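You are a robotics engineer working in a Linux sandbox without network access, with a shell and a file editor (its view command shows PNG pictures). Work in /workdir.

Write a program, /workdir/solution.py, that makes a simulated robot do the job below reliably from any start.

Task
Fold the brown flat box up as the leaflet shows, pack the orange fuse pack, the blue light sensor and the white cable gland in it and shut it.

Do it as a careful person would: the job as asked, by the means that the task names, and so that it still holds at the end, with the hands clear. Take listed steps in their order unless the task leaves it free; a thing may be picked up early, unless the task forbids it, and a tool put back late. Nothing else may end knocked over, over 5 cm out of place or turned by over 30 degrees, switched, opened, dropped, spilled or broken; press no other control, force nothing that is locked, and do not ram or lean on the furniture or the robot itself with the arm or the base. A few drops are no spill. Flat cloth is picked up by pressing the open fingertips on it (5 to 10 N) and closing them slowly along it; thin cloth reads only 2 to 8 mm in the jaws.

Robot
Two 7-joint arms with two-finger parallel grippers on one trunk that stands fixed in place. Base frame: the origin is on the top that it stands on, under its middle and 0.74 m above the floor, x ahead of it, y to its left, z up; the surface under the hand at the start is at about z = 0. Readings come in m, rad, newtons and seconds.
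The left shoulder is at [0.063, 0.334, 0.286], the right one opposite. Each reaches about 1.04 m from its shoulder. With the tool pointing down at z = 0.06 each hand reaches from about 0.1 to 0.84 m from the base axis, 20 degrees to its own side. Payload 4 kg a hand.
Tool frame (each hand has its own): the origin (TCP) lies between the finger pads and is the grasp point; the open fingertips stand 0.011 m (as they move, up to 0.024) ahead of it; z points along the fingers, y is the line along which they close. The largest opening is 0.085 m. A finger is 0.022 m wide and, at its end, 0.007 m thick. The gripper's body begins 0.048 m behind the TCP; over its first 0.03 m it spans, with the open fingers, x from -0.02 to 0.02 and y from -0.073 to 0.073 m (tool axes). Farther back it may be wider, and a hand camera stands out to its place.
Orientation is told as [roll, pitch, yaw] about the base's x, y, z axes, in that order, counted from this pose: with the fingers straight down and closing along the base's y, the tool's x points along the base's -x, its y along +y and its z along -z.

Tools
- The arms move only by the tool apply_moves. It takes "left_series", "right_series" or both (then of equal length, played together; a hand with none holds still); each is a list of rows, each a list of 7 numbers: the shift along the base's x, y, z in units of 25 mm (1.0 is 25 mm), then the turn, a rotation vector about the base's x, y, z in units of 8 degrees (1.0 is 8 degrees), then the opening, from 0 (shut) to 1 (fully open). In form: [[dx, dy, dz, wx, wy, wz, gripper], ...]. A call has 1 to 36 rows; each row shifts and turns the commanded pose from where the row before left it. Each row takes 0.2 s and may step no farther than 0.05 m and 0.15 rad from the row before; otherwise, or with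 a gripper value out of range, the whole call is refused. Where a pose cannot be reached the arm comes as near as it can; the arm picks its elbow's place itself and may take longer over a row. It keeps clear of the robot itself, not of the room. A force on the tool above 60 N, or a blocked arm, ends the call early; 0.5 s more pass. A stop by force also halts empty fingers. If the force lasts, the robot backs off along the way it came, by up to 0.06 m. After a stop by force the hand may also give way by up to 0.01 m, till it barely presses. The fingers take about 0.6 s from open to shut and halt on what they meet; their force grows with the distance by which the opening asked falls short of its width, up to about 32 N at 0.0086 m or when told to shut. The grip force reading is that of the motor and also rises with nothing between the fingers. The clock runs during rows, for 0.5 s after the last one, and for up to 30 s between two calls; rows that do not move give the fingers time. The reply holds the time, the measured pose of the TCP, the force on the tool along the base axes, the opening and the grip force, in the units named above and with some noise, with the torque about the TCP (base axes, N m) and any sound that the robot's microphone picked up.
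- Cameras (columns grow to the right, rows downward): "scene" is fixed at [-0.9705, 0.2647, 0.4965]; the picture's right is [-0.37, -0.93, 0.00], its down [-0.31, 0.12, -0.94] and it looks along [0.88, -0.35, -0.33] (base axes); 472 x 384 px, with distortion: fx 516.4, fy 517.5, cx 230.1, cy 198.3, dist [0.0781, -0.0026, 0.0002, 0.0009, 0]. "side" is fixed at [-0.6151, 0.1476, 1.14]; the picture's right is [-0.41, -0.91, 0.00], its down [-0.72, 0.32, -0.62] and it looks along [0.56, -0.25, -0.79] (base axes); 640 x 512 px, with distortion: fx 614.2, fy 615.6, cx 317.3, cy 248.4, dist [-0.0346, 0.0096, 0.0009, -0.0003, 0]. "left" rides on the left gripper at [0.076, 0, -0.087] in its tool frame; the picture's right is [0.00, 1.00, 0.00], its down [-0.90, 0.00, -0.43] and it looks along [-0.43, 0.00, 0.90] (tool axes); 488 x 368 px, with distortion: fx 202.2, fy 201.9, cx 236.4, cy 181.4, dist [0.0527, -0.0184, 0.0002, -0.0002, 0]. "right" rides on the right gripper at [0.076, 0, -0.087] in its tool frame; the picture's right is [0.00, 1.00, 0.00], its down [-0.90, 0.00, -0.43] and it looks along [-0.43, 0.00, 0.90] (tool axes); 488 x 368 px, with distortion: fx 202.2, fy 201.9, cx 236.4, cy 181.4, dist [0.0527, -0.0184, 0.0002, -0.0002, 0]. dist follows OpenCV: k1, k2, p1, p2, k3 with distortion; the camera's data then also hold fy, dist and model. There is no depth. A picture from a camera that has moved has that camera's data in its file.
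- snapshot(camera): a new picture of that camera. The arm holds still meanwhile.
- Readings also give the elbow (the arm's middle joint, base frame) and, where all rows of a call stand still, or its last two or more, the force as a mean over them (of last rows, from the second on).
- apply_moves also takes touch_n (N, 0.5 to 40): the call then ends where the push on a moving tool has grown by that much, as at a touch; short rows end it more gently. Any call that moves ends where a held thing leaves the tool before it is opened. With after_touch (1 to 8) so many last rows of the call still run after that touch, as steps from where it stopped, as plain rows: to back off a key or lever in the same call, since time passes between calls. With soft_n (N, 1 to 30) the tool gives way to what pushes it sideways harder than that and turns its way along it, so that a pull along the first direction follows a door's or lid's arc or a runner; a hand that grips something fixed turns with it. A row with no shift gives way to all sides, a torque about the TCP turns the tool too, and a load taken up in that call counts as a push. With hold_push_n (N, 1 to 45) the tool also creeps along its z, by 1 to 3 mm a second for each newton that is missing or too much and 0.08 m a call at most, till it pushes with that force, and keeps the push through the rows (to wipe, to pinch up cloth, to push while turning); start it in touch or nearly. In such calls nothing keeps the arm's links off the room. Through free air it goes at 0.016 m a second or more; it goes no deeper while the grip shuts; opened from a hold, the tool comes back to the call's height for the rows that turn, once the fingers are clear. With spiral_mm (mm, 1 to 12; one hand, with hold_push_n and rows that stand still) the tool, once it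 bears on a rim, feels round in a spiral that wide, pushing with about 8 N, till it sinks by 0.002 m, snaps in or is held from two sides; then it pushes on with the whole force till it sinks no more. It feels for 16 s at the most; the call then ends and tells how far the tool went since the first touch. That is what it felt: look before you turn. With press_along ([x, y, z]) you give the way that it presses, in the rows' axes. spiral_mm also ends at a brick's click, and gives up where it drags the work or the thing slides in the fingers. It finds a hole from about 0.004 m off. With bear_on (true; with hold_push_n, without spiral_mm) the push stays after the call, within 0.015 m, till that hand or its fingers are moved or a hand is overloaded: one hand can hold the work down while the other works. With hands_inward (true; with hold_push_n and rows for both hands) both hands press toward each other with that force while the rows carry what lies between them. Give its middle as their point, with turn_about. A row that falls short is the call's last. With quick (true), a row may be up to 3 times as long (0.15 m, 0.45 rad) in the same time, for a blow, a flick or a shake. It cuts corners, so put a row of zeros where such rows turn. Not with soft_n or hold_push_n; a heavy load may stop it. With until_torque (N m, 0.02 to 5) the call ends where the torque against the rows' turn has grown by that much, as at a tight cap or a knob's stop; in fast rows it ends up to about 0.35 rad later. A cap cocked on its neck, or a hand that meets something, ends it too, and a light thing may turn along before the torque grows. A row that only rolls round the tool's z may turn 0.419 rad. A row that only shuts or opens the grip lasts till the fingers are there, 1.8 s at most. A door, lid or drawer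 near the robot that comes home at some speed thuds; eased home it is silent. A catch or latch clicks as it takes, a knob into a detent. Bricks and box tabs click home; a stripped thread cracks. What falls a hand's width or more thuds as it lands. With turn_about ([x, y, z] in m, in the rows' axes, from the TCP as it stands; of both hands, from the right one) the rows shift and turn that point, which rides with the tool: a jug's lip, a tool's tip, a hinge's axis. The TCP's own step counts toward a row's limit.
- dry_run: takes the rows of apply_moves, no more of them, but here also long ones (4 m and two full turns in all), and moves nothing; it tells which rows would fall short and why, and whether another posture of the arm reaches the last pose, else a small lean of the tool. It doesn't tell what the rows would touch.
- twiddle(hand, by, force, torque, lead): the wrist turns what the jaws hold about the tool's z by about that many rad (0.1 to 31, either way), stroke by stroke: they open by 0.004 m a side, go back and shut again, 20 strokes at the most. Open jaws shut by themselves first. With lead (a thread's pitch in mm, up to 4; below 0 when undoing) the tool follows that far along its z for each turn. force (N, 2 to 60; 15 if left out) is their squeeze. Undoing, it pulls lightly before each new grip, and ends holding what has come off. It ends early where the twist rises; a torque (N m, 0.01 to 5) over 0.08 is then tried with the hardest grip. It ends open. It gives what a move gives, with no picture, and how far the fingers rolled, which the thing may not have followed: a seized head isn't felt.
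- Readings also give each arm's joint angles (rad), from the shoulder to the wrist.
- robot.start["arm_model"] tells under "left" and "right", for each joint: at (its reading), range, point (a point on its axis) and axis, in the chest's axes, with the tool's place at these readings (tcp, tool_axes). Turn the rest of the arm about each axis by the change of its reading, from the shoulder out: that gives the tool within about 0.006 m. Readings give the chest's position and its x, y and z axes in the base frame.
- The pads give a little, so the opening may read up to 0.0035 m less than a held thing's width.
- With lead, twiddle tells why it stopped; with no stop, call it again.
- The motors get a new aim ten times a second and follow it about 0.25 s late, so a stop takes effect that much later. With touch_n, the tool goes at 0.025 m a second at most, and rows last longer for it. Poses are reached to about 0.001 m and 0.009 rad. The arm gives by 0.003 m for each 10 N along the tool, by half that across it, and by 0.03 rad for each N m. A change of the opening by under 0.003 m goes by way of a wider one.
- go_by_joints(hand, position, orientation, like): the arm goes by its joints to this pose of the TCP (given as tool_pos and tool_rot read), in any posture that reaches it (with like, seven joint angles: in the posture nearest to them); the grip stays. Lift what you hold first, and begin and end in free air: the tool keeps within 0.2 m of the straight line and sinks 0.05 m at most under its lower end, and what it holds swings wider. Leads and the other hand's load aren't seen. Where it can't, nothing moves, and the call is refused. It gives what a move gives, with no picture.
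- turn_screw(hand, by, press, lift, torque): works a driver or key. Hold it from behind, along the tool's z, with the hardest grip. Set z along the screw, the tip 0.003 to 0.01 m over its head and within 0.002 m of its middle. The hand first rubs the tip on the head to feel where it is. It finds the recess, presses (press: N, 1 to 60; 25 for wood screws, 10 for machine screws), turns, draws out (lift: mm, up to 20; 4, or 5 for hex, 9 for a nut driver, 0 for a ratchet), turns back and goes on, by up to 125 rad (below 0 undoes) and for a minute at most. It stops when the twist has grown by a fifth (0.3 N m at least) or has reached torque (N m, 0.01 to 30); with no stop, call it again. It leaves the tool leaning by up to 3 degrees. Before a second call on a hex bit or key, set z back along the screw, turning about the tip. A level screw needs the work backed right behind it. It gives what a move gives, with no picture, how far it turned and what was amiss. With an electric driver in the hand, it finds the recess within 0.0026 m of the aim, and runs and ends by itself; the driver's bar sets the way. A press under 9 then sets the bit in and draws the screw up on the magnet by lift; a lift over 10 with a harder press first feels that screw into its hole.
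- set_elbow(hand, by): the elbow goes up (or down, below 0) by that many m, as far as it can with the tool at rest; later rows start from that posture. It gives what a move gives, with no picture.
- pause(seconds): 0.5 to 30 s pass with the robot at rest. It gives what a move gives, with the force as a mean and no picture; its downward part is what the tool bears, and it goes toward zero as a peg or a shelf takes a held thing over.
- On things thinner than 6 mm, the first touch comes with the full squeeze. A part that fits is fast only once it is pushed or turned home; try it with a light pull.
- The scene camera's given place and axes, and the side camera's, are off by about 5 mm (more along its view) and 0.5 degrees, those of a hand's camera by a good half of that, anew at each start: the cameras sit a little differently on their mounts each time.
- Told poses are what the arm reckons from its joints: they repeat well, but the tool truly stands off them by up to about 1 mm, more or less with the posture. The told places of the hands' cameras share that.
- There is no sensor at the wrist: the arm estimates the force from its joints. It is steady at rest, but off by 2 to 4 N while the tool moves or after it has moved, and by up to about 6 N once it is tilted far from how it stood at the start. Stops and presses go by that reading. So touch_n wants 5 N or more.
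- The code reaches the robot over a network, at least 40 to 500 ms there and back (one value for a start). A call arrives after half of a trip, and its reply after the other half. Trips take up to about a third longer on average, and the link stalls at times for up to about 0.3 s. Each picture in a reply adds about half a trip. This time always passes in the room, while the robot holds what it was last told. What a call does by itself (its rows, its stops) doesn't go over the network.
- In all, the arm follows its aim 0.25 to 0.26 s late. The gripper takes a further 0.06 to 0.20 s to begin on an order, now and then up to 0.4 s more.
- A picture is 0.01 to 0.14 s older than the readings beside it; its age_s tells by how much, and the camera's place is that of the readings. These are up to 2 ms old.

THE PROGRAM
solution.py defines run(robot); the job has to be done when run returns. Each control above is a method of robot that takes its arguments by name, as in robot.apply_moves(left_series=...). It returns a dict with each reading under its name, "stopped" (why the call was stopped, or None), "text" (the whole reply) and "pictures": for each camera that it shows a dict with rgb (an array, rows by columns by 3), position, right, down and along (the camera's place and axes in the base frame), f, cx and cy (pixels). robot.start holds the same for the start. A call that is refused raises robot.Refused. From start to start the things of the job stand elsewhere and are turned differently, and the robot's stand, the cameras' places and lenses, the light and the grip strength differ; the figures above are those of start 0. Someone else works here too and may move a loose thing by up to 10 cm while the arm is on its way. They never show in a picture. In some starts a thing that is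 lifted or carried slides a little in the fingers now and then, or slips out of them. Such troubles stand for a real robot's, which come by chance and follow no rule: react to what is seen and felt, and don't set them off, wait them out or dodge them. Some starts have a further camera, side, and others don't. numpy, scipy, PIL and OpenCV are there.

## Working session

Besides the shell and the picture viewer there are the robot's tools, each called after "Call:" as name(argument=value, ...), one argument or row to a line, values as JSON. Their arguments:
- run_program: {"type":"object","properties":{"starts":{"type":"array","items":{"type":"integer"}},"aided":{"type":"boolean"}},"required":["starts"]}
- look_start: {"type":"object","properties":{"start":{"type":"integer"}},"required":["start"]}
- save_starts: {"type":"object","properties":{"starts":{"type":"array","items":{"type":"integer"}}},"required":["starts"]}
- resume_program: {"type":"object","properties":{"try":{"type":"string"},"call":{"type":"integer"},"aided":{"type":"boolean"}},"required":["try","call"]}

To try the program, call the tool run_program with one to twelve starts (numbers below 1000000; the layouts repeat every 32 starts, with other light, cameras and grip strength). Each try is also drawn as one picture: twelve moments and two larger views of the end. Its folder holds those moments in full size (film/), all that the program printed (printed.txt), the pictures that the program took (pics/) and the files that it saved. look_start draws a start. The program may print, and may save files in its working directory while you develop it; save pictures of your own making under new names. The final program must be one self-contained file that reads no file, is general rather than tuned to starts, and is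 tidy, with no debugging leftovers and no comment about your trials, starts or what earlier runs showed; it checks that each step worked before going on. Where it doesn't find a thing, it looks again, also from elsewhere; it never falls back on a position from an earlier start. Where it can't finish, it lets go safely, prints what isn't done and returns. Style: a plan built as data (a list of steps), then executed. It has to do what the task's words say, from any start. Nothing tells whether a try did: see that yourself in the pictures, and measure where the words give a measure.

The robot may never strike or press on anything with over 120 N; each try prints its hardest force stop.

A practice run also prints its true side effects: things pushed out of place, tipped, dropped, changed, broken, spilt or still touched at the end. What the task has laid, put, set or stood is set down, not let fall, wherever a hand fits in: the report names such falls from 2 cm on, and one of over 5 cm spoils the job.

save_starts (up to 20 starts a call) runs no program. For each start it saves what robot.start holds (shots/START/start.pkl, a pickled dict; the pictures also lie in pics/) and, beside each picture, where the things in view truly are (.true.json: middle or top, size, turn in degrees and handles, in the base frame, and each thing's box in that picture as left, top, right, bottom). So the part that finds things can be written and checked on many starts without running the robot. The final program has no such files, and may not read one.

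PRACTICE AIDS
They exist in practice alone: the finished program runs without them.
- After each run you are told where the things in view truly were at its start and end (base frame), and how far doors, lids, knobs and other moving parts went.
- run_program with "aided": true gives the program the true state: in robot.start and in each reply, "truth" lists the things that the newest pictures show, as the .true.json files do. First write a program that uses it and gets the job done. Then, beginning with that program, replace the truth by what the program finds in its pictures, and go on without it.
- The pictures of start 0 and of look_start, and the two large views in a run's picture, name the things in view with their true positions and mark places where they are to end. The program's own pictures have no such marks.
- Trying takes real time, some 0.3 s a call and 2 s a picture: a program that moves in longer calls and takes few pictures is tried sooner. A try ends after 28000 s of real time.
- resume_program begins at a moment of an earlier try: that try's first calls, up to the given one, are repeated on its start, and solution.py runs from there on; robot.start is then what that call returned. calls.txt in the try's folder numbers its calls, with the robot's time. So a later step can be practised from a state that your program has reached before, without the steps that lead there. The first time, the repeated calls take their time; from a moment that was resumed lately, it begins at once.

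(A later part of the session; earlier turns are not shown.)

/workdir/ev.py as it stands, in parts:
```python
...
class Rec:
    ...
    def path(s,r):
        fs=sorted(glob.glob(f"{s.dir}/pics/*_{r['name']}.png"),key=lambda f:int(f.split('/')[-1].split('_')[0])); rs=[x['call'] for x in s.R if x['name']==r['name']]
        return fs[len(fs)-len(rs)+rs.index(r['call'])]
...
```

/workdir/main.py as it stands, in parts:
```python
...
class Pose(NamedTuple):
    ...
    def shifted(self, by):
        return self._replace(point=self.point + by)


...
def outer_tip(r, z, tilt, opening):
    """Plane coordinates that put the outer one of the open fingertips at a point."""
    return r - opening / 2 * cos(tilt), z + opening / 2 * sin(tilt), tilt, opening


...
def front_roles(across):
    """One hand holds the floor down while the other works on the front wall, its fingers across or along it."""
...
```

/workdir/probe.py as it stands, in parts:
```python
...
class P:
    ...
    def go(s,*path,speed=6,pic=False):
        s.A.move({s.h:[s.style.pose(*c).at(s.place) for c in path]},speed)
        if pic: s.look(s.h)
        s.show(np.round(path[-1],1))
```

```bash
cd /workdir && for s in 5 22; do echo START $s; ./seg 063_start$s 6 300 190 | cut -c1-190 | grep -E "bring|>>|r\[.*w(4|3|2|1)[0-9] |l\[.*w(4|3|2|1)[0-9] "; done
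```

```text
START 5
 bring ease 0.79 box [230 83 48] [('l', 42, 0.11, 'z', [0.39, -0.23, -0.89], 'x', [-0.8, 0.4, -0.5]), ('r', 1, 0.14, 'z', [-0.17, 0.56, -0.81], 'x', [1.0, 0.1, -0.1])]
 #376 t964 (lF[ 3 5 23]) r[ 1.3 -66.9 63.5] w43 F[ 3 2 -0] lfe=92
 #377 t966 (lF[ 3 5 23]) r[ 0.9 -64.6 57.3] w43 F[-0 -3 5]
 #378 t967 (lF[ 3 5 24]) r[ 0.8 -62.2 48.4] w43 F[ 2 -2 3] wt=75 iw=14
 #379 t968 (lF[ 3 5 24]) r[ 0.8 -61.2 40.9] w44 F[-1 -4 6] wt=86 iw=18
 #380 t970 (lF[ 3 5 23]) r[ 1.2 -60.6 33.5] w44 F[ 0 -5 7] wt=95 iw=21
 #381 t971 (lF[ 3 4 24]) r[ 0.9 -65 25.2] w36 F[ 1 -7 12] wt=98 iw=38 ls=90
 #382 t973 r[ -0.5 -66.5 15.5] w40 F[ 0 0 -1] !! stopped in row 2 (right hand): the held thing left the tool; the commanded pose is now the measured one iw=49
 #383 t974 l[-22.4 36.3 6.8] w0 F[ 2 6 24] r[ 0.4 -67.5 14.9] w38 F[ 1 -5 7] iw=51
 #384 t976 (lF[ 3 6 24]) r[ 1.2 -71.4 15.7] w28 F[-0 -6 5] iw=60
 #385 t977 (lF[ 3 7 24]) r[ 0.8 -71.8 16.3] w24 F[ 1 -3 4] wt=90 iw=70
 #386 t979 (lF[ 3 7 24]) r[ 0.8 -73.5 16.7] w20 F[-1 1 5] wt=86 iw=78 lfe=90
>> roll the inner wall in and lock its tabs: the inner wall jams
>> roll the inner wall in and lock its tabs: not yet as it should be
 bring ease 0.82 box [229 84 48] [('l', 42, 0.11, 'z', [0.39, -0.23, -0.89], 'x', [-0.8, 0.4, -0.5]), ('r', 1, 0.11, 'z', [-0.17, 0.56, -0.81], 'x', [1.0, 0.1, -0.1])]
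 #402 t1015 (lF[ 4 3 23]) r[ 0.1 -67.4 63 ] w43 F[2 3 2] fw=90 yaw=49
 #403 t1016 (lF[ 4 2 23]) r[ 0.1 -64.9 55.7] w44 F[-0 0 2]
 #404 t1018 (lF[ 4 2 23]) r[ -0.3 -62.1 47.9] w44 F[ 2 -2 1]
 #405 t1020 (lF[ 4 2 22]) r[ -0.4 -61.6 39.2] w43 F[ 0 -2 2] wt=66 iw=45
 #406 t1021 (lF[ 4 3 22]) r[ -0.3 -61 31.6] w43 F[ 1 -2 3] wt=73 iw=49
 #407 t1023 (lF[ 3 3 22]) r[ -0.1 -64.4 22.6] w37 F[ 1 -3 6] wt=83 iw=56
 #408 t1024 r[ 0.3 -66.9 15 ] w36 F[-1 1 -2] !! stopped in row 2 (right hand): the held thing left the tool; the commanded pose is now the measured one wt=88 iw=62
 #409 t1026 l[-21.5 34 6.9] w0 F[ 2 4 23] r[ 0.2 -69.3 12.9] w36 F[-1 -0 3] wt=89
 #410 t1027 (lF[ 2 3 23]) r[ -0.1 -72.1 13.5] w27 F[1 2 0] iw=71
 #411 t1029 (lF[ 2 3 23]) r[ -0.1 -72.9 14.7] w21 F[-0 1 2] wt=81 iw=83
 #412 t1030 (lF[ 2 3 23]) r[ -0.1 -74.8 15.3] w17 F[-3 2 2] wt=77 iw=92 rfe=90
 #413 t1032 (lF[ 2 3 22]) r[ -0.1 -75.5 15.3] w16 F[-2 8 3] wt=74 iw=97
 #414 t1033 (lF[ 2 3 23]) r[ 0 -77.1 15.2] w13 F[-0 3 2] wt=70 iw=104
 #415 t1035 (lF[ 2 3 23]) r[ 1.1 -76.9 9 ] w13 F[-3 5 29]
 #417 t1039 (lF[ 2 3 23]) r[ 0.4 -77.9 9 ] w28 F[ 1 2 -1]
 #418 t1041 (lF[ 3 3 23]) r[ 0.8 -78.4 74.2] w28 F[-1 2 -2]
>> roll the inner wall in and lock its tabs: not yet as it should be
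 bring ease 1.00 box [230 85 48] [('r', 0, 0.32, 'z', [0.0, 0.0, -1.0], 'x', [0.7, 0.7, 0.0])]
 #432 t1079 r[ -68.8 -340.2 4.3] w37 F[0 2 2]
 #433 t1084 r[ 109.3 -190.2 33.7] w37 F[-0 1 0]
 #434 t1085 r[ 108.4 -190.3 18.5] w37 F[1 1 0]
 #435 t1087 r[ 109.1 -190.6 4.9] w37 F[ 1 -0 0]
 bring ease 1.00 box [230 85 48] [('r', 10, 0.02, 'z', [-0.05, 0.0, -1.0], 'x', [0.0, 1.0, 0.0])]
 #439 t1094 r[ 109 -190.3 114.6] w36 F[-0 0 1]
 #441 t1100 go_by r[102.9 0.2 115.5] w36 F[ 1 -1 0]
 #443 t1102 r[101.7 1.8 116.7] w36 F[ 0 0 -0]
 #444 t1104 r[99.2 1.8 70.9] w36 F[-0 1 0]
 #445 t1107 r[96.6 2.1 22.7] w36 F[1 1 1]
 #448 t1116 r[97.1 3.3 22 ] w28 F[ 0 1 -1]
 #449 t1118 r[102.2 3.5 116 ] w28 F[-0 2 0]
 bring ease 0.76 box [420 -23 18] [('l', 16, 0.15, 'z', [-0.23, -0.39, -0.89], 'x', [0.4, 0.8, -0.5]), ('r', 3, 0.16, 'z', [-0.34, 0.54, -0.77], 'x', [0.9, 0.2, -0.3])]
 #451 t1122 go_by r[ -6.1 -84.2 133.2] w28 F[0 4 0]
 #467 t1158 (lF[ 2 3 27]) r[ -1 -68.4 64.8] w44 F[-0 -1 0] wt=69
 #468 t1160 (lF[ 2 3 26]) r[ -0.5 -65.6 58.5] w43 F[-1 -3 5] wt=57 iw=63
 #469 t1161 (lF[ 2 3 26]) r[ -0.7 -63.1 49.4] w43 F[ 0 -3 0]
 #470 t1163 (lF[ 2 3 26]) r[ -0.4 -61.6 41.2] w44 F[-3 -4 4]
 #471 t1164 (lF[ 2 2 26]) r[ -0.3 -61.1 34 ] w44 F[-2 -5 5]
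 #472 t1166 r[ -0.1 -67.2 24.9] w36 F[-1 3 -0] !! stopped in row 2 (right hand): the held thing left the tool; the commanded pose is now the measured one fw=87 wt=69 iw=75 Y=-313
 #473 t1167 l[11.6 35.6 7.2] w0 F[ 1 5 26] r[ -0.2 -65.8 24.1] w35 F[-1 -1 4] fw=90
 #474 t1169 (lF[ 1 6 26]) r[ -1 -69.8 14.9] w35 F[-3 1 2] iw=85
 #475 t1171 (lF[ 2 5 26]) r[ -0.1 -72.7 15.2] w26 F[-2 3 -0] wt=73 iw=89
 #476 t1172 (lF[ 1 5 26]) r[ -0.3 -74.6 16.1] w17 F[-2 -0 -1] iw=96 rfe=92
 #477 t1174 (lF[ 2 4 26]) r[ -0.2 -77 16.5] w13 F[-2 2 -1] wt=70 iw=105 rfe=90
 #480 t1180 (lF[ 1 4 27]) r[ 0.8 -78 6 ] w10 F[-1 2 18] !! heard: click, click wt=82 iw=98
 #482 t1183 (lF[ 1 4 27]) r[ 0.3 -78.1 11.2] w28 F[-0 2 -0]
 #483 t1185 (lF[ 0 4 27]) r[ -0.1 -78.3 76.2] w28 F[-0 2 -2]
START 22
 bring ease 0.20 box [166 161 180] [('r', 2, 0.5, 'z', [0.0, 0.0, -1.0], 'x', [0.6, 0.8, 0.0])]
 bring ease 0.56 box [166 161 180] [('r', 17, 0.76, 'z', [-0.21, -0.15, -0.97], 'x', [0.8, 0.6, -0.3])]
 #228 t522 r[ -29.8 -249 7.5] w36 F[ 1 -1 -1]
 #229 t530 r[-139.8 232.7 51.1] w36 F[-0 -1 -0]
 #230 t535 r[-14.7 545.7 37 ] w36 F[-2 -1 -2]
 #231 t536 r[-15 545.8 21.8] w36 F[ 0 -1 -1]
 #232 t538 r[-15.2 545.9 8.6] w36 F[-1 -1 0]
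 bring ease 0.83 box [166 161 180] [('r', 9, 0.24, 'z', [0.05, -0.42, -0.91], 'x', [0.0, 0.9, -0.4])]
 #236 t544 r[-15.1 545.9 118.1] w36 F[-2 -1 -0]
 #239 t552 go_by r[-178.6 314.2 118.1] w36 F[-2 -0 -0]
 #240 t555 go_by r[-102.2 0.2 120.6] w36 F[-2 0 1]
 #242 t557 r[-101.7 -0.2 120.4] w36 F[-1 1 1]
 #243 t558 r[-99.2 0.2 75 ] w36 F[-1 1 1]
 #244 t561 r[-95.9 0.4 27.1] w36 F[-2 -0 1]
 #247 t569 r[-97.7 -1.6 26.9] w28 F[-1 1 1]
 #248 t572 r[-103.1 -1.7 119.9] w28 F[-0 1 1]
 bring ease 0.66 box [ -24 183 -101] [('l', 24, 0.14, 'z', [-0.0, -0.45, -0.89], 'x', [0.0, 0.9, -0.5]), ('r', 6, 0.2, 'z', [-0.17, 0.56, -0.81], 'x', [-1.0, -0.1, 0.1])]
 #250 t576 go_by r[136.2 13.4 89.5] w28 F[-2 -2 0]
 #251 t578 go_by r[220.7 115 137.2] w28 F[-3 -5 -3]
 #252 t581 go_by r[ -1.2 -85.1 130.5] w28 F[-3 1 -2]
 #264 t606 (lF[-2 2 33]) r[ 1.9 -68 63.5] w43 F[-4 -3 -2] fw=90 lfe=92 rfe=92
 #265 t608 (lF[-2 3 33]) r[ 1.5 -65.4 57.6] w42 F[-3 -5 1] wt=62
 #266 t609 (lF[-1 2 32]) r[ 1.7 -63.3 49.2] w43 F[-2 -4 1] wt=79 iw=8
 #267 t610 (lF[-1 2 32]) r[ 1.4 -62.4 41.3] w43 F[-2 -4 4] wt=91 iw=12 rs=89
 #268 t611 (lF[-1 2 32]) r[ 1.3 -62 34.1] w43 F[ 1 -4 6] wt=98 iw=17 ls=90
 #269 t613 r[ 0.7 -64.8 26.4] w38 F[-1 1 3] !! stopped in row 2 (right hand): the held thing left the tool; the commanded pose is now the measured one iw=34
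 #270 t614 l[ 1.2 42.1 7.6] w0 F[0 0 5] r[ 0.3 -65.1 24 ] w36 F[-0 1 2] !! stopped in row 2 (right hand): the held thing left the tool; the commanded pose is now the measured one iw=38
 #271 t616 l[ 1.9 42.1 6.8] w0 F[-1 4 33] r[ 0.7 -65.1 23.9] w37 F[ 0 -1 6] lfe=90 rfe=90
 #272 t617 r[ -0.5 -65.2 20.8] w37 F[ 1 -2 0] !! stopped in row 2 (right hand): the held thing left the tool; the commanded pose is now the measured one iw=46 X=107
 #273 t618 l[ 3 47.3 6.8] w0 F[-1 6 32] r[ -0.2 -68.5 16.2] w38 F[-1 -8 8] iw=50
 #274 t620 (lF[-1 7 32]) r[ -0.4 -71.7 16.8] w28 F[-1 -8 5] iw=59
 #275 t620 (lF[-1 6 34]) r[ -0.1 -72.7 17.7] w22 F[-2 -7 8] wt=88 iw=73 lfe=92 rfe=92
 #276 t622 (lF[-1 6 33]) r[ -0.1 -74.2 18.1] w19 F[-2 -6 8] wt=80 iw=86 lfe=90 rfe=90
 #277 t623 (lF[-1 6 34]) r[ -0.2 -75.1 18.6] w17 F[ 0 -2 13] wt=77 iw=92
 #278 t624 (lF[-1 6 33]) r[ -0.3 -75.7 18.3] w16 F[-1 -5 8] wt=74 iw=96
 #279 t626 (lF[-1 6 33]) r[ -0.3 -75.8 18.3] w16 F[ 8 0 41]
 #281 t629 (lF[-1 5 33]) r[ 1.2 -70.1 7.1] w29 F[ 0 3 -3] fw=88 wt=77 iw=80 ls=89
 #282 t632 (lF[-1 6 33]) r[ 1.2 -71.4 71.8] w28 F[-1 1 -1] fw=52 wt=58 iw=55 lfe=87 rs=88 rfe=86
>> roll the inner wall in and lock its tabs: not yet as it should be
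 bring ease 0.68 box [ -24 181 -101] [('l', 24, 0.11, 'z', [-0.0, -0.45, -0.89], 'x', [0.0, 0.9, -0.5]), ('r', 6, 0.16, 'z', [-0.17, 0.56, -0.81], 'x', [-1.0, -0.1, 0.1])]
 #304 t670 (lF[-0 1 25]) r[ 1.6 -67.7 63 ] w42 F[-2 -2 -2] fw=90 lfe=91 rfe=92
 #305 t671 (lF[ 0 1 25]) r[ 1.7 -65.1 56.2] w42 F[-3 -4 -1]
 #306 t672 (lF[ 0 1 25]) r[ 1.6 -62.7 47.6] w43 F[-1 -4 0]
 #307 t673 (lF[ 0 1 25]) r[ 1.7 -62 39.2] w43 F[-1 -4 1] wt=57
 #308 t674 (lF[-0 1 24]) r[ 1.4 -62.1 31 ] w43 F[-2 -2 3] wt=64 iw=60
 #309 t676 (lF[ 1 1 24]) r[ 0.8 -65 21.7] w36 F[-2 -3 4] wt=73 iw=68
 #310 t677 (lF[ 0 1 24]) r[ 1.7 -69.7 12.7] w36 F[ 0 -1 4] wt=79 iw=74
 #311 t679 (lF[ 0 1 25]) r[ 1.7 -72.8 12.6] w25 F[ 1 -3 3] iw=82
 #312 t680 (lF[ 0 1 25]) r[ 1.7 -74.7 13.4] w18 F[-1 -5 1] wt=73 iw=96
 #313 t682 (lF[ 0 1 25]) r[ 1.7 -76.4 13.6] w14 F[-0 -2 1] wt=71 iw=102 lfe=90 rfe=90
 #315 t684 (lF[ 0 1 25]) r[ 2.1 -78.7 13.6] w10 F[ 1 -0 2] iw=108
 #318 t690 (lF[-0 1 25]) r[ 1.2 -78 7.6] w28 F[-1 -0 -1]
 #319 t692 (lF[ 0 1 25]) r[ 1.4 -77.4 73.3] w28 F[-0 1 -0]
```

```bash
cd /workdir && for s in 1 2 16 8 5 22 4 13 19 21; do echo START $s; ./seg 063_start$s 5 300 220 | awk '/bring/{b=$0} /wt=/ && !p{print b; p=1} p&&n++<7' | cut -c1-200; done; cat t6.py
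```

```text
START 1
 bring ease 0.88 box [548 -97 43] [('l', 12, 0.12, 'z', [-0.39, -0.23, -0.89], 'x', [0.8, 0.4, -0.5]), ('r', 7, 0.12, 'z', [0.21, 0.0, -0.98], 'x', [0.0, -1.0, 0.0])]
 #181 t369 (lF[ 3 7 29]) r[ 1.1 -198.4 5.2] w0 F[ -3 -19 -1] wt=2 iw=2 X=318
 #182 t373 (lF[ 2 7 29]) r[ 1 -184.2 38.3] w0 F[ -4 -11 6] wt=16 iw=31
 #183 t375 pause (lF[ 2 7 29]) (rF[ -4 -11 6])
 #184 t377 (lF[ 2 7 29]) r[ 4.4 -207.7 31.8] w0 F[-0 1 -2] wt=4 iw=13
 #185 t379 (lF[ 2 7 29]) r[ 4.4 -196 5 ] w0 F[ 0 -6 2] iw=15
 #186 t387 (lF[ 2 6 28]) r[ 2.4 -81.1 96.1] w0 F[-0 -3 0] fw=83 wt=11 iw=22 lfe=88 rfe=88
 #187 t388 (lF[ 2 6 28]) r[ 2.5 -67.6 94.3] w0 F[-1 -4 -1] fw=90 lfe=91 rfe=91
START 2
 bring ease 1.00 box [562 -77 50] [('l', 12, 0.15, 'z', [-0.39, -0.23, -0.89], 'x', [0.8, 0.4, -0.5]), ('r', 7, 0.12, 'z', [0.21, 0.0, -0.98], 'x', [0.0, -1.0, 0.0])]
 #170 t391 (lF[ 3 6 29]) r[ 1.2 -184.8 37.6] w0 F[ -3 -13 6] wt=27 iw=17
 #171 t394 pause (lF[ 3 5 28]) (rF[ -3 -12 6])
 #172 t395 (lF[ 3 5 28]) r[ 3.6 -207.5 31.3] w0 F[-0 -0 1] wt=11 iw=4
 #173 t397 (lF[ 3 5 28]) r[ 3.7 -196.5 4.7] w0 F[ 1 -7 0] wt=13
 #174 t405 (lF[ 2 5 28]) r[ 2.7 -81.6 96.1] w0 F[-1 -3 0] fw=83 wt=20 iw=11 ls=86 lfe=89
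 #175 t406 (lF[ 2 5 28]) r[ 1.8 -67.8 94.1] w0 F[-1 -4 1] fw=90 lfe=91 rfe=91
 #176 t409 pause (lF[ 2 5 28])
START 16
 bring ease 1.00 box [556 -41 70] [('l', 12, 0.16, 'z', [-0.39, -0.23, -0.89], 'x', [0.8, 0.4, -0.5]), ('r', 7, 0.12, 'z', [0.21, 0.0, -0.98], 'x', [0.0, -1.0, 0.0])]
 #146 t320 (lF[ 4 4 32]) r[ 1.2 -199.4 4.7] w0 F[ -2 -15 -0] wt=2 iw=2 X=359
 #147 t323 (lF[ 4 4 32]) r[ 1 -184.7 37.9] w0 F[ -1 -12 5] wt=24 iw=21
 #148 t326 pause (lF[ 4 4 32]) (rF[ -1 -11 5])
 #149 t328 (lF[ 3 4 32]) r[ 3.8 -206.8 31.5] w0 F[-0 2 -1] wt=9 iw=8
 #150 t330 (lF[ 3 4 32]) r[ 2.8 -196.4 5 ] w0 F[-0 -6 0] wt=11 iw=9
 #151 t338 (lF[ 3 4 32]) r[ 1.9 -82 95.9] w0 F[ 1 -0 -1] fw=82 wt=18 iw=15 ls=86 lfe=89 rfe=89
 #152 t339 (lF[ 3 4 32]) r[ 1.7 -68.4 93.8] w0 F[ 0 -3 -2] fw=90 rfe=91
START 8
 bring ease 0.48 box [101 157 179] [('l', 9, 0.11, 'z', [-0.22, -0.13, -0.97], 'x', [-0.5, 0.9, -0.0]), ('r', 9, 0.24, 'z', [0.42, 0.0, -0.91], 'x', [0.0, -1.0, 0.0])]
 #265 t568 (lF[-1 4 27]) r[ -0.9 -200.1 5.6] w0 F[ -0 -16 1] wt=2 iw=2 Y=30
 #266 t568 (lF[-1 6 27]) r[ -1 -199.3 5.8] w0 F[ -0 -18 1]
 #267 t569 (lF[-1 7 26]) r[ 2.2 -199.4 6 ] w0 F[ -1 -19 1] Y=28 yaw=178
 #268 t573 (lF[-1 8 26]) r[ 2.2 -184.9 39.4] w0 F[ -1 -11 6] wt=16 iw=31
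 #269 t576 pause (lF[-1 8 26]) (rF[ -1 -11 6])
 #270 t577 (lF[-1 8 27]) r[ 3.4 -207 33 ] w0 F[-1 1 -0] wt=4 iw=14
 #271 t579 (lF[-1 7 27]) r[ 2.5 -196.6 7.2] w0 F[-1 -8 1] wt=6 iw=17
START 5
 bring ease 1.00 box [231 83 47] [('l', 42, 0.13, 'z', [0.39, -0.23, -0.89], 'x', [-0.8, 0.4, -0.5]), ('r', 6, 0.12, 'z', [-0.21, 0.0, -0.98], 'x', [0.0, -1.0, 0.0])]
 #345 t878 (lF[ 3 7 31]) r[ 0.2 -185.9 35.2] w0 F[ -1 -15 6] wt=16 iw=26
 #346 t881 pause (lF[ 2 7 31]) (rF[ -1 -14 6])
 #347 t883 (lF[ 2 7 31]) r[ -2.5 -209.3 31.6] w0 F[-1 3 -1] wt=4 iw=11
 #348 t886 (lF[ 3 7 31]) r[ -1.9 -196.8 3.5] w0 F[-1 -9 1]
 #349 t894 (lF[ 3 7 31]) r[ -0.6 -81.9 96 ] w0 F[ 1 -1 2] fw=84 wt=11 iw=18
 #350 t895 (lF[ 3 7 31]) r[ -0.7 -67.4 93.8] w0 F[ 0 -3 0] fw=90 wt=14 iw=21
 #351 t898 pause (lF[ 3 7 31])
START 22
 bring ease 0.87 box [ 165 163 -179] [('l', 12, 0.14, 'z', [-0.39, -0.23, -0.89], 'x', [0.8, 0.4, -0.5]), ('r', 4, 0.24, 'z', [0.42, 0.0, -0.91], 'x', [0.0, 1.0, 0.0])]
 #202 t444 (lF[-2 3 28]) r[ 0.5 -199 5.1] w0 F[ -2 -18 2] wt=2 iw=2 yaw=180
 #203 t447 (lF[-1 3 28]) r[ 0.3 -184.2 38.5] w0 F[ -1 -10 7] wt=29 iw=15
 #204 t450 pause (lF[-0 3 27]) (rF[ -1 -10 7])
 #205 t452 (lF[-1 3 27]) r[ 2.6 -208 32.6] w0 F[-1 1 0] wt=12 iw=3
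 #206 t454 (lF[-1 4 27]) r[ 2.8 -196.5 6.3] w0 F[-0 -7 2] wt=14
 #207 t462 (lF[-1 3 27]) r[ 1.7 -81.8 96.9] w0 F[ 0 -2 2] fw=82 wt=22 iw=9 lfe=89 rfe=89
 #208 t463 (lF[-1 3 27]) r[ 2 -66.9 95 ] w0 F[ 0 -4 1] fw=90
START 4
 bring ease 0.91 box [483 -71 78] [('l', 12, 0.19, 'z', [-0.39, -0.23, -0.89], 'x', [0.8, 0.4, -0.5]), ('r', 4, 0.19, 'z', [0.42, 0.0, -0.91], 'x', [0.0, 1.0, 0.0])]
 #172 t381 (lF[ 4 5 28]) r[ 3.7 -185.6 37.7] w0 F[ -2 -11 4] wt=17 iw=26
 #173 t384 pause (lF[ 4 5 28]) (rF[ -3 -10 4])
 #174 t385 (lF[ 4 5 28]) r[ 8 -207.8 33.2] w0 F[ 1 1 -0] wt=5 iw=11
 #175 t388 (lF[ 3 5 28]) r[ 7.2 -196.2 5.6] w0 F[ 0 -6 1] iw=13
 #176 t396 (lF[ 3 5 28]) r[ 5.9 -82 97.3] w0 F[2 0 0] fw=83 wt=12 iw=19 ls=87 lfe=89
 #177 t397 (lF[ 2 5 28]) r[ 5.8 -67.1 95.5] w0 F[ 1 -2 0] fw=90 wt=14
 #178 t400 pause (lF[ 2 5 28])
START 13
 bring ease 1.00 box [534 24 64] [('l', 12, 0.15, 'z', [-0.39, -0.23, -0.89], 'x', [0.8, 0.4, -0.5]), ('r', 7, 0.12, 'z', [0.21, 0.0, -0.98], 'x', [0.0, -1.0, 0.0])]
 #208 t486 (lF[ 3 7 34]) r[ 0.6 -183.6 38.3] w0 F[ -2 -11 8] wt=19 iw=27 X=393
 #209 t489 pause (lF[ 3 7 34]) (rF[ -1 -11 8])
 #210 t491 (lF[ 4 7 34]) r[ 2.8 -206.9 31.8] w0 F[-2 1 -2] wt=7 iw=11
 #211 t493 (lF[ 4 7 34]) r[ 2.2 -195.8 5.5] w0 F[-2 -5 2] wt=8 iw=14
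 #212 t501 (lF[ 3 7 34]) r[ 2.3 -81.5 95.7] w0 F[-1 -2 3] fw=82 wt=14 iw=20
 #213 t503 (lF[ 3 6 34]) r[ 2.8 -67.7 93.9] w0 F[-1 -3 2] fw=90 lfe=90 rfe=90
 #214 t505 pause (lF[ 3 7 34])
START 19
 bring ease 1.00 box [569 -30 56] [('l', 12, 0.15, 'z', [-0.39, -0.23, -0.89], 'x', [0.8, 0.4, -0.5]), ('r', 7, 0.12, 'z', [0.21, 0.0, -0.98], 'x', [0.0, -1.0, 0.0])]
 #227 t480 (lF[ 3 7 29]) r[ 0.7 -198.8 5.3] w0 F[ -3 -20 1] wt=2 iw=2
 #228 t484 (lF[ 3 7 29]) r[ 1.6 -183.5 38.7] w0 F[ -3 -12 6] wt=16 iw=31 X=378
 #229 t486 pause (lF[ 3 7 29]) (rF[ -3 -12 6])
 #230 t488 (lF[ 3 7 29]) r[ 4.6 -207.2 32.3] w0 F[-1 1 0] wt=4 iw=14
 #231 t490 (lF[ 3 7 29]) r[ 4.5 -196.5 5.7] w0 F[-0 -8 0] iw=16
 #232 t498 (lF[ 2 7 30]) r[ 3 -81.4 96.4] w0 F[-1 -2 1] fw=82 wt=12 iw=24 ls=86 lfe=88
 #233 t499 (lF[ 2 7 30]) r[ 2.7 -67.5 93.9] w0 F[-0 -4 2] fw=90 lfe=90 rfe=90
START 21
 bring ease 0.78 box [ 270 117 -180] [('l', 4, 0.13, 'z', [-0.45, 0.0, -0.89], 'x', [0.9, 0.0, -0.5]), ('r', 4, 0.24, 'z', [0.42, 0.0, -0.91], 'x', [0.0, 1.0, 0.0])]
 #185 t363 (lF[-0 5 26]) r[ 1.6 -186.4 36.7] w0 F[ -1 -11 6] wt=22 iw=20 Y=-117
 #186 t366 pause (lF[-0 5 25]) (rF[ -2 -11 6])
 #187 t367 (lF[-0 5 26]) r[ 4 -209 33.1] w0 F[-2 0 0] wt=8 iw=7
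 #188 t369 (lF[-1 5 26]) r[ 4.5 -197.3 6.1] w0 F[ 0 -8 3] wt=10 iw=8
 #189 t377 (lF[-0 5 26]) r[ 1.9 -82 97.2] w0 F[-1 -2 1] fw=84 wt=16 iw=13 lfe=89 rfe=89
 #190 t378 (lF[-0 5 26]) r[ 1.9 -68.1 95.3] w0 F[-1 -3 2] fw=90 wt=18 lfe=91
 #191 t381 pause (lF[-0 5 26]) iw=15
import main; from main import *
import traceback
for name,f in (('edge',lambda:edge_roles(96.5,0,51.5,())),('ear',lambda:ear_roles('left','back',frozen(SIDES_UP),frozen(EARS_IN))),('earf',lambda:ear_roles('right','back',frozen(TRAY))),('curl',lambda:front_roles(False)),('lock',lambda:front_roles(True))):
    try: print(name,[len(r.styles) for r in f()])
    except Exception as e: print(name,repr(e))
```

```bash
cd /workdir && for s in 1 2 16 8 5 22 4 13 19 21; do echo START $s; ./seg 063_start$s 5 300 220 | awk '/wt=/{p=1} p' | grep -v pause | grep -E "r\[ *-?[0-9.]+ +-(6|7|8|9|10)[0-9]*\.?[0-9]* " | sed -n 3,7p | cut -c1-150; done; grep -E "^==" runs/063_start21/log.txt | head -8;  grep -E "^==" runs/063_start2/log.txt | head -8
```

```text
START 1
 #189 t398 (lF[ 2 6 28]) r[ 3.2 -70.5 60.6] w0 F[-2 -0 8] wt=49 iw=29 ls=84 lfe=102 rfe=104
 #190 t399 (lF[ 1 5 28]) r[ 3.4 -71.4 56.2] w0 F[-1 -1 17] fw=89 wt=67 iw=25 lfe=95 rfe=95
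START 2
 #177 t417 (lF[ 2 4 27]) r[ 2.2 -70.6 60.3] w0 F[ 1 -0 9] wt=61 iw=14 lfe=96 rfe=96
 #178 t418 (lF[ 2 4 27]) r[ 2.3 -71.1 55.1] w0 F[ 0 0 15] fw=89 wt=79 iw=13 ls=87
START 16
 #154 t349 (lF[ 2 4 31]) r[ 1.9 -71.9 60.6] w0 F[0 1 6] wt=58 iw=18 lfe=94 rfe=95
 #155 t350 (lF[ 2 4 31]) r[ 2.1 -71.9 55.5] w0 F[ 1 1 12] wt=75 iw=16
START 8
 #275 t599 (lF[-1 6 28]) r[ 1 -71.5 61.9] w0 F[ 1 -4 6] wt=50 iw=28 lfe=100 rfe=103
 #276 t600 (lF[-1 6 28]) r[ 1.1 -70.3 57.2] w0 F[ 1 1 16] wt=67 iw=24 lfe=96 rfe=94
START 5
 #352 t906 (lF[ 3 6 31]) r[ -0.5 -71.2 59.8] w0 F[0 1 7] wt=56 iw=24 lfe=95 rfe=95
 #353 t908 (lF[ 2 6 31]) r[ -0.6 -71.5 55.2] w0 F[-0 2 17] fw=89 wt=76 iw=17 lfe=90 rfe=92
START 22
 #210 t474 (lF[-0 3 28]) r[ 2.2 -71.3 62.6] w0 F[-0 -2 8] wt=58 iw=12 rfe=93
 #211 t475 (lF[-0 3 28]) r[ 2 -70.3 56 ] w0 F[ 1 -1 12] wt=78
START 4
 #179 t408 (lF[ 1 4 27]) r[ 5.9 -70.4 60.6] w0 F[ 1 -0 6] wt=57 iw=24 lfe=92 rfe=92
 #180 t409 (lF[ 1 4 27]) r[ 5.7 -70.1 55.9] w0 F[ 2 2 16] wt=76 iw=18
START 13
 #215 t513 (lF[ 2 7 33]) r[ 3.5 -71.3 60.9] w0 F[0 1 6] wt=53 iw=25 lfe=93 rfe=93
 #216 t514 (lF[ 2 7 33]) r[ 3.8 -72 56.1] w0 F[-1 1 16] fw=88 wt=71 iw=21 lfe=89
START 19
 #235 t509 (lF[ 1 6 30]) r[ 2.5 -70.9 60.8] w0 F[-2 -2 7] wt=49 iw=29 lfe=100 rfe=101
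 #236 t510 (lF[ 1 6 29]) r[ 2.4 -70.7 56.4] w0 F[-3 0 16] wt=65 iw=26 lfe=95 rfe=95
START 21
 #192 t389 (lF[-1 5 26]) r[ 1.8 -75.8 69.7] w0 F[ 2 -7 29] wt=33 ls=85 lfe=101 rs=85 rfe=103
 #193 t390 (lF[-0 6 26]) r[ 1.1 -79.5 66.7] w0 F[ 1 -10 39] wt=38 iw=8
 #195 t395 (lF[-3 12 24]) r[ -0.2 -67.1 62.5] w0 F[ 2 -25 45] fw=109 wt=31 iw=-19 ls=66 lfe=156 rs=66 rfe=156 Y=-119 yaw=178
 #217 t440 (lF[-0 -1 31]) r[ 0.1 -84.4 97.6] w0 F[-1 -1 1] fw=92 lfe=98 rfe=98
 #218 t441 (lF[-0 -1 31]) r[ -0.2 -69.4 95.8] w0 F[-1 -2 0] fw=99 wt=21 iw=-11 lfe=111 rfe=111
== 0 fold the sides up call 17 t34 wall 61
== 1 turn the left back ear in call 76 t159 wall 279
== 2 turn the right back ear in call 97 t199 wall 347
== 3 turn the left front ear in call 118 t240 wall 421
== 4 turn the right front ear in call 139 t279 wall 481
== 5 crease the front wall call 164 t326 wall 554
== end 5 call 387 t783 wall 1451
== 0 fold the sides up call 14 t34 wall 54
== 1 turn the left back ear in call 38 t103 wall 184
== 2 turn the right back ear in call 88 t221 wall 368
== 3 turn the left front ear in call 110 t261 wall 434
== 4 turn the right front ear in call 131 t305 wall 507
== 5 crease the front wall call 153 t351 wall 570
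== 6 roll the inner wall in and lock its tabs call 186 t436 wall 718
== 7 see that the left back ear is still in call 346 t708 wall 1229
```

```bash
cd /workdir && cat probe.py; cat solution.py; ./seg 063_start2 6 30 100 | sed -n 18,20p
```

```text
import sys; sys.path.insert(0,'/workdir')
from devjob import *
class P:
    def __init__(s,robot,hand,role,at):
        s.r=robot; s.A=Arms(robot); s.h=hand
        s.T={}; s.look('scene'); s.look(hand)
        s.place=pl(s.T['box']); now=s.A.pose(hand)
        s.style=min(role.styles,key=lambda st:norm(rotvec(st.pose(*at).at(s.place).axes@now.axes.T)))
        s.A.aim={**s.A.aim,hand:s.style.pose(*at).at(s.place)}; s.show('start')
    def look(s,cam):
        o=s.r.snapshot(camera=cam); s.note(o)
    def note(s,o):
        t=o.get('truth') or []; t=t.get('things',t) if isinstance(t,dict) else t
        for x in t: n=x['name'].replace('brown flat box','').strip(); s.T[ALIAS.get(n,n)]=x
    def show(s,tag):
        s.note(s.A.readings); p=s.A.pose(s.h)
        print(tag,to_local(s.place,tip_of(p)),'w%.1f g%.1f'%(p.opening,s.A.readings[s.h+'_grip_force']),'F',(spin(-s.place[2])@s.A.force(s.h)).round(),
            {SHORT[n]:round(s.T[n]['now']) for n in ('front wall','wall top','inner wall','left front ear','right front ear','left side','right side') if n in s.T and 'now' in s.T[n]},'click'*s.A.readings['text'].count('click'),'LEFT' if s.A.readings['stopped'] else '')
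    def go(s,*path,speed=6,pic=False):
        s.A.move({s.h:[s.style.pose(*c).at(s.place) for c in path]},speed)
        if pic: s.look(s.h)
        s.show(np.round(path[-1],1))
import sys; sys.path.insert(0,'/workdir')
from probe import *
def run(robot):
    p=P(robot,'right',front_roles(False)[1],LIFT[-1])
    for r,z in ((112,88),(112,70),(100,70),(88,71),(82,71),(76,71),(70,67),(64,64),(61,54)):
        p.go((r-132.6,z),speed=4); p.T={}; p.look('scene'); p.look('right'); p.look('left'); p.show('    ')
 #203 t468 (lF[-0 -1 25]) r[ 0.9 -62.3 48.3] w43 F[-0 -5 1] wt=78 iw=11 lfe=94 rs=88 rfe=95
 #204 t469 (lF[-0 -1 25]) r[ 1.2 -61.6 40 ] w43 F[-1 -4 5] wt=91 iw=14 ls=89 rs=89
 #205 t470 (lF[-0 -1 25]) r[ 1.3 -61.2 33.5] w44 F[-0 -3 8] wt=98 iw=18 rfe=94
```

```bash
cd /workdir && cat > solution.py <<'E'
import sys; sys.path.insert(0,'/workdir')
from probe import *
def run(robot):
    p=P(robot,'right',front_roles(True)[1],outer_tip(81,26,8,42))
    p.A.aim['left']=p.A.aim['left'].shifted(-14*Z)
    for c in ((81,19,0,35),(86,12,-8,35),(87,11,-10,25),(87,10,-10,18),(84,10,-10,0),(83,10,-5,0),(82,10,0,0),(82,10,5,0),(84,10,0,0),(88,10,0,0),(92,10,0,0)):
        p.go(outer_tip(*c),pic=True)
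E
```

```text
(no output)
```

Call:
resume_program(
  try="063_start2",
  call=205,
  aided=true,
)

```text
start 2: the program ran to its end; ended at 486 s after 25 calls; force stops 0; side effects: kit box is still touched; kit box front is still touched; kit box inner is still touched; picture: runs/065_start2/film.png
truly, at the start (base frame, m): brown flat box middle [0.296, -0.373, 0.002], turned 41.0 degrees; orange fuse pack middle [0.433, -0.719, 0.009], turned 135.0 degrees; brown flat box inside top [0.295, -0.372, 0.003], turned 41.0 degrees; blue light sensor middle [0.636, -0.531, 0.009], turned -9.0 degrees; white cable gland middle [0.514, -0.445, 0.01], turned 10.0 degrees; leaflet middle [0.411, -0.049, 0.133], turned -38.0 degrees; brown flat box inner wall middle [0.403, -0.498, 0.002], turned to -0.0 degrees (shut 90.0, open 0.0); brown flat box right lid wing middle [0.243, -0.139, 0.002], turned to 0.0 degrees (shut 90.0, open 0.0); brown flat box wall top middle [0.385, -0.477, 0.002], turned to -0.0 degrees (shut 90.0, open 0.0); brown flat box right back ear middle [0.319, -0.213, 0.002], turned to 0.0 degrees (shut 90.0, open 0.0); brown flat box front wall middle [0.366, -0.455, 0.002], turned to -0.0 degrees (shut 90.0, open 0.0); brown flat box right front ear middle [0.459, -0.376, 0.002], turned to -0.0 degrees (shut 90.0, open 0.0); brown flat box left front ear middle [0.273, -0.534, 0.002], turned to -0.0 degrees (shut 90.0, open 0.0); brown flat box right side middle [0.389, -0.294, 0.002], turned to 0.0 degrees (shut 90.0, open 0.0); brown flat box lid middle [0.16, -0.214, 0.002], turned to 0.0 degrees (shut 90.0, open 0.0); brown flat box back wall middle [0.226, -0.292, 0.002], turned to -0.0 degrees (shut 90.0, open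 0.0)
truly, at the end (base frame, m): brown flat box middle [0.346, -0.46, 0.002], turned 51.0 degrees; orange fuse pack middle [0.433, -0.719, 0.009], turned 135.0 degrees; brown flat box inside top [0.345, -0.459, 0.003], turned 51.0 degrees; blue light sensor middle [0.636, -0.531, 0.009], turned -9.0 degrees; white cable gland middle [0.674, -0.313, 0.01], turned 2.0 degrees; brown flat box inner wall middle [0.404, -0.508, 0.029], turned to 103.3 degrees (shut 90.0, open 0.0); brown flat box front wall middle [0.409, -0.512, 0.027], turned to 89.7 degrees (shut 90.0, open 0.0); brown flat box wall top middle [0.407, -0.51, 0.053], turned to 77.0 degrees (shut 90.0, open 0.0); brown flat box right back ear middle [0.328, -0.356, 0.028], turned to 85.7 degrees (shut 90.0, open 0.0); brown flat box left front ear middle [0.364, -0.562, 0.028], turned to 89.6 degrees (shut 90.0, open 0.0); brown flat box right front ear middle [0.45, -0.457, 0.028], turned to 89.6 degrees (shut 90.0, open 0.0); brown flat box right side middle [0.408, -0.385, 0.027], turned to 88.6 degrees (shut 90.0, open 0.0); brown flat box back wall middle [0.263, -0.392, 0.002], turned to 0.0 degrees (shut 90.0, open 0.0); brown flat box left back ear middle [0.242, -0.463, 0.027], turned to 89.5 degrees (shut 90.0, open 0.0); brown flat box left side middle [0.285, -0.535, 0.027], turned to 89.1 degrees (shut 90.0, open 0.0); brown flat box lid middle [0.184, -0.327, 0.002], turned to -0.0 degrees (shut 90.0, open 0.0)
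truly, parts that move: brown flat box inner wall turns from 90 (shut) to 0 (open) degrees: -0 at the start, -0 to 109.3 on the way, 103.3 at the end; brown flat box right lid wing turns from 90 (shut) to 0 (open) degrees: 0 at the start, 0 to 0.1 on the way, 0.1 at the end; brown flat box wall top turns from 90 (shut) to 0 (open) degrees: -0 at the start, -0 to 98.3 on the way, 77 at the end; brown flat box right back ear turns from 90 (shut) to 0 (open) degrees: 0 at the start, -25.7 to 148.2 on the way, 85.7 at the end; brown flat box front wall turns from 90 (shut) to 0 (open) degrees: -0 at the start, -0.1 to 90.8 on the way, 89.7 at the end; brown flat box right front ear turns from 90 (shut) to 0 (open) degrees: -0 at the start, -25.4 to 150.5 on the way, 89.6 at the end; brown flat box left front ear turns from 90 (shut) to 0 (open) degrees: -0 at the start, -39.9 to 144.9 on the way, 89.6 at the end; brown flat box right side turns from 90 (shut) to 0 (open) degrees: 0 at the start, 0 to 147.3 on the way, 88.6 at the end
start [  1.3 -61.1  33.6] w44.0 g1.4 F [-0. -3.  8.] {'fw': 91, 'wt': 98, 'iw': 18, 'lfe': 93, 'rfe': 94, 'ls': 90, 'rs': 90}  
[63.5 19.   0.  35. ] [ -0.  -65.9  22.8] w36.7 g2.1 F [ 0. -0.  5.] {'fw': 90, 'wt': 98, 'iw': 39, 'lfe': 92, 'rfe': 92, 'ls': 90, 'rs': 90}  
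[68.7  9.6 -8.  35. ] [  1.1 -70.4  13. ] w37.5 g2.6 F [ 3. -1.  6.] {'fw': 90, 'wt': 98, 'iw': 52, 'lfe': 91, 'rfe': 91, 'ls': 90, 'rs': 90}  
[ 74.7   8.8 -10.   25. ] [  0.6 -73.7  11.5] w33.5 g17.7 F [ 5. -3. 12.] {'fw': 90, 'wt': 97, 'iw': 60, 'lfe': 91, 'rfe': 91, 'ls': 90, 'rs': 90}  
[ 78.1   8.4 -10.   18. ] [  0.4 -73.8  11.4] w33.3 g16.8 F [ 5.  3. 14.] {'fw': 90, 'wt': 96, 'iw': 61, 'lfe': 91, 'rfe': 92, 'ls': 90, 'rs': 90}  
[ 84.  10. -10.   0.] [ -0.1 -76.8  11.6] w32.5 g15.3 F [ 1.  8. 11.] {'fw': 90, 'wt': 93, 'iw': 66, 'lfe': 90, 'rfe': 90, 'ls': 90, 'rs': 90}  
[83. 10. -5.  0.] [  0.3 -81.2  11.6] w19.5 g16.9 F [1. 1. 2.] {'fw': 90, 'wt': 73, 'iw': 96, 'lfe': 90, 'rfe': 90, 'ls': 90, 'rs': 89}  
[82. 10.  0.  0.] [  0.1 -83.9  11.7] w10.5 g19.0 F [-1.  1.  3.] {'fw': 90, 'wt': 69, 'iw': 109, 'lfe': 90, 'rfe': 90, 'ls': 89, 'rs': 88}  
[82. 10.  5.  0.] [  0.1 -83.5  11.7] w11.5 g19.3 F [-0.  4.  2.] {'fw': 90, 'wt': 71, 'iw': 108, 'lfe': 90, 'rfe': 90, 'ls': 89, 'rs': 88}  
[84. 10.  0.  0.] [  0.1 -84.6  11.4] w9.2 g15.9 F [-2.  3.  3.] {'fw': 90, 'wt': 77, 'iw': 104, 'lfe': 90, 'rfe': 90, 'ls': 89, 'rs': 89}  
[88. 10.  0.  0.] [  0.4 -85.1  11.4] w9.2 g15.8 F [-1.  9.  3.] {'fw': 90, 'wt': 77, 'iw': 104, 'lfe': 90, 'rfe': 90, 'ls': 89, 'rs': 89}  
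[92. 10.  0.  0.] [  1.2 -86.8  11.2] w9.5 g16.1 F [-1. 12.  3.] {'fw': 90, 'wt': 77, 'iw': 103, 'lfe': 90, 'rfe': 90, 'ls': 89, 'rs': 89}
```

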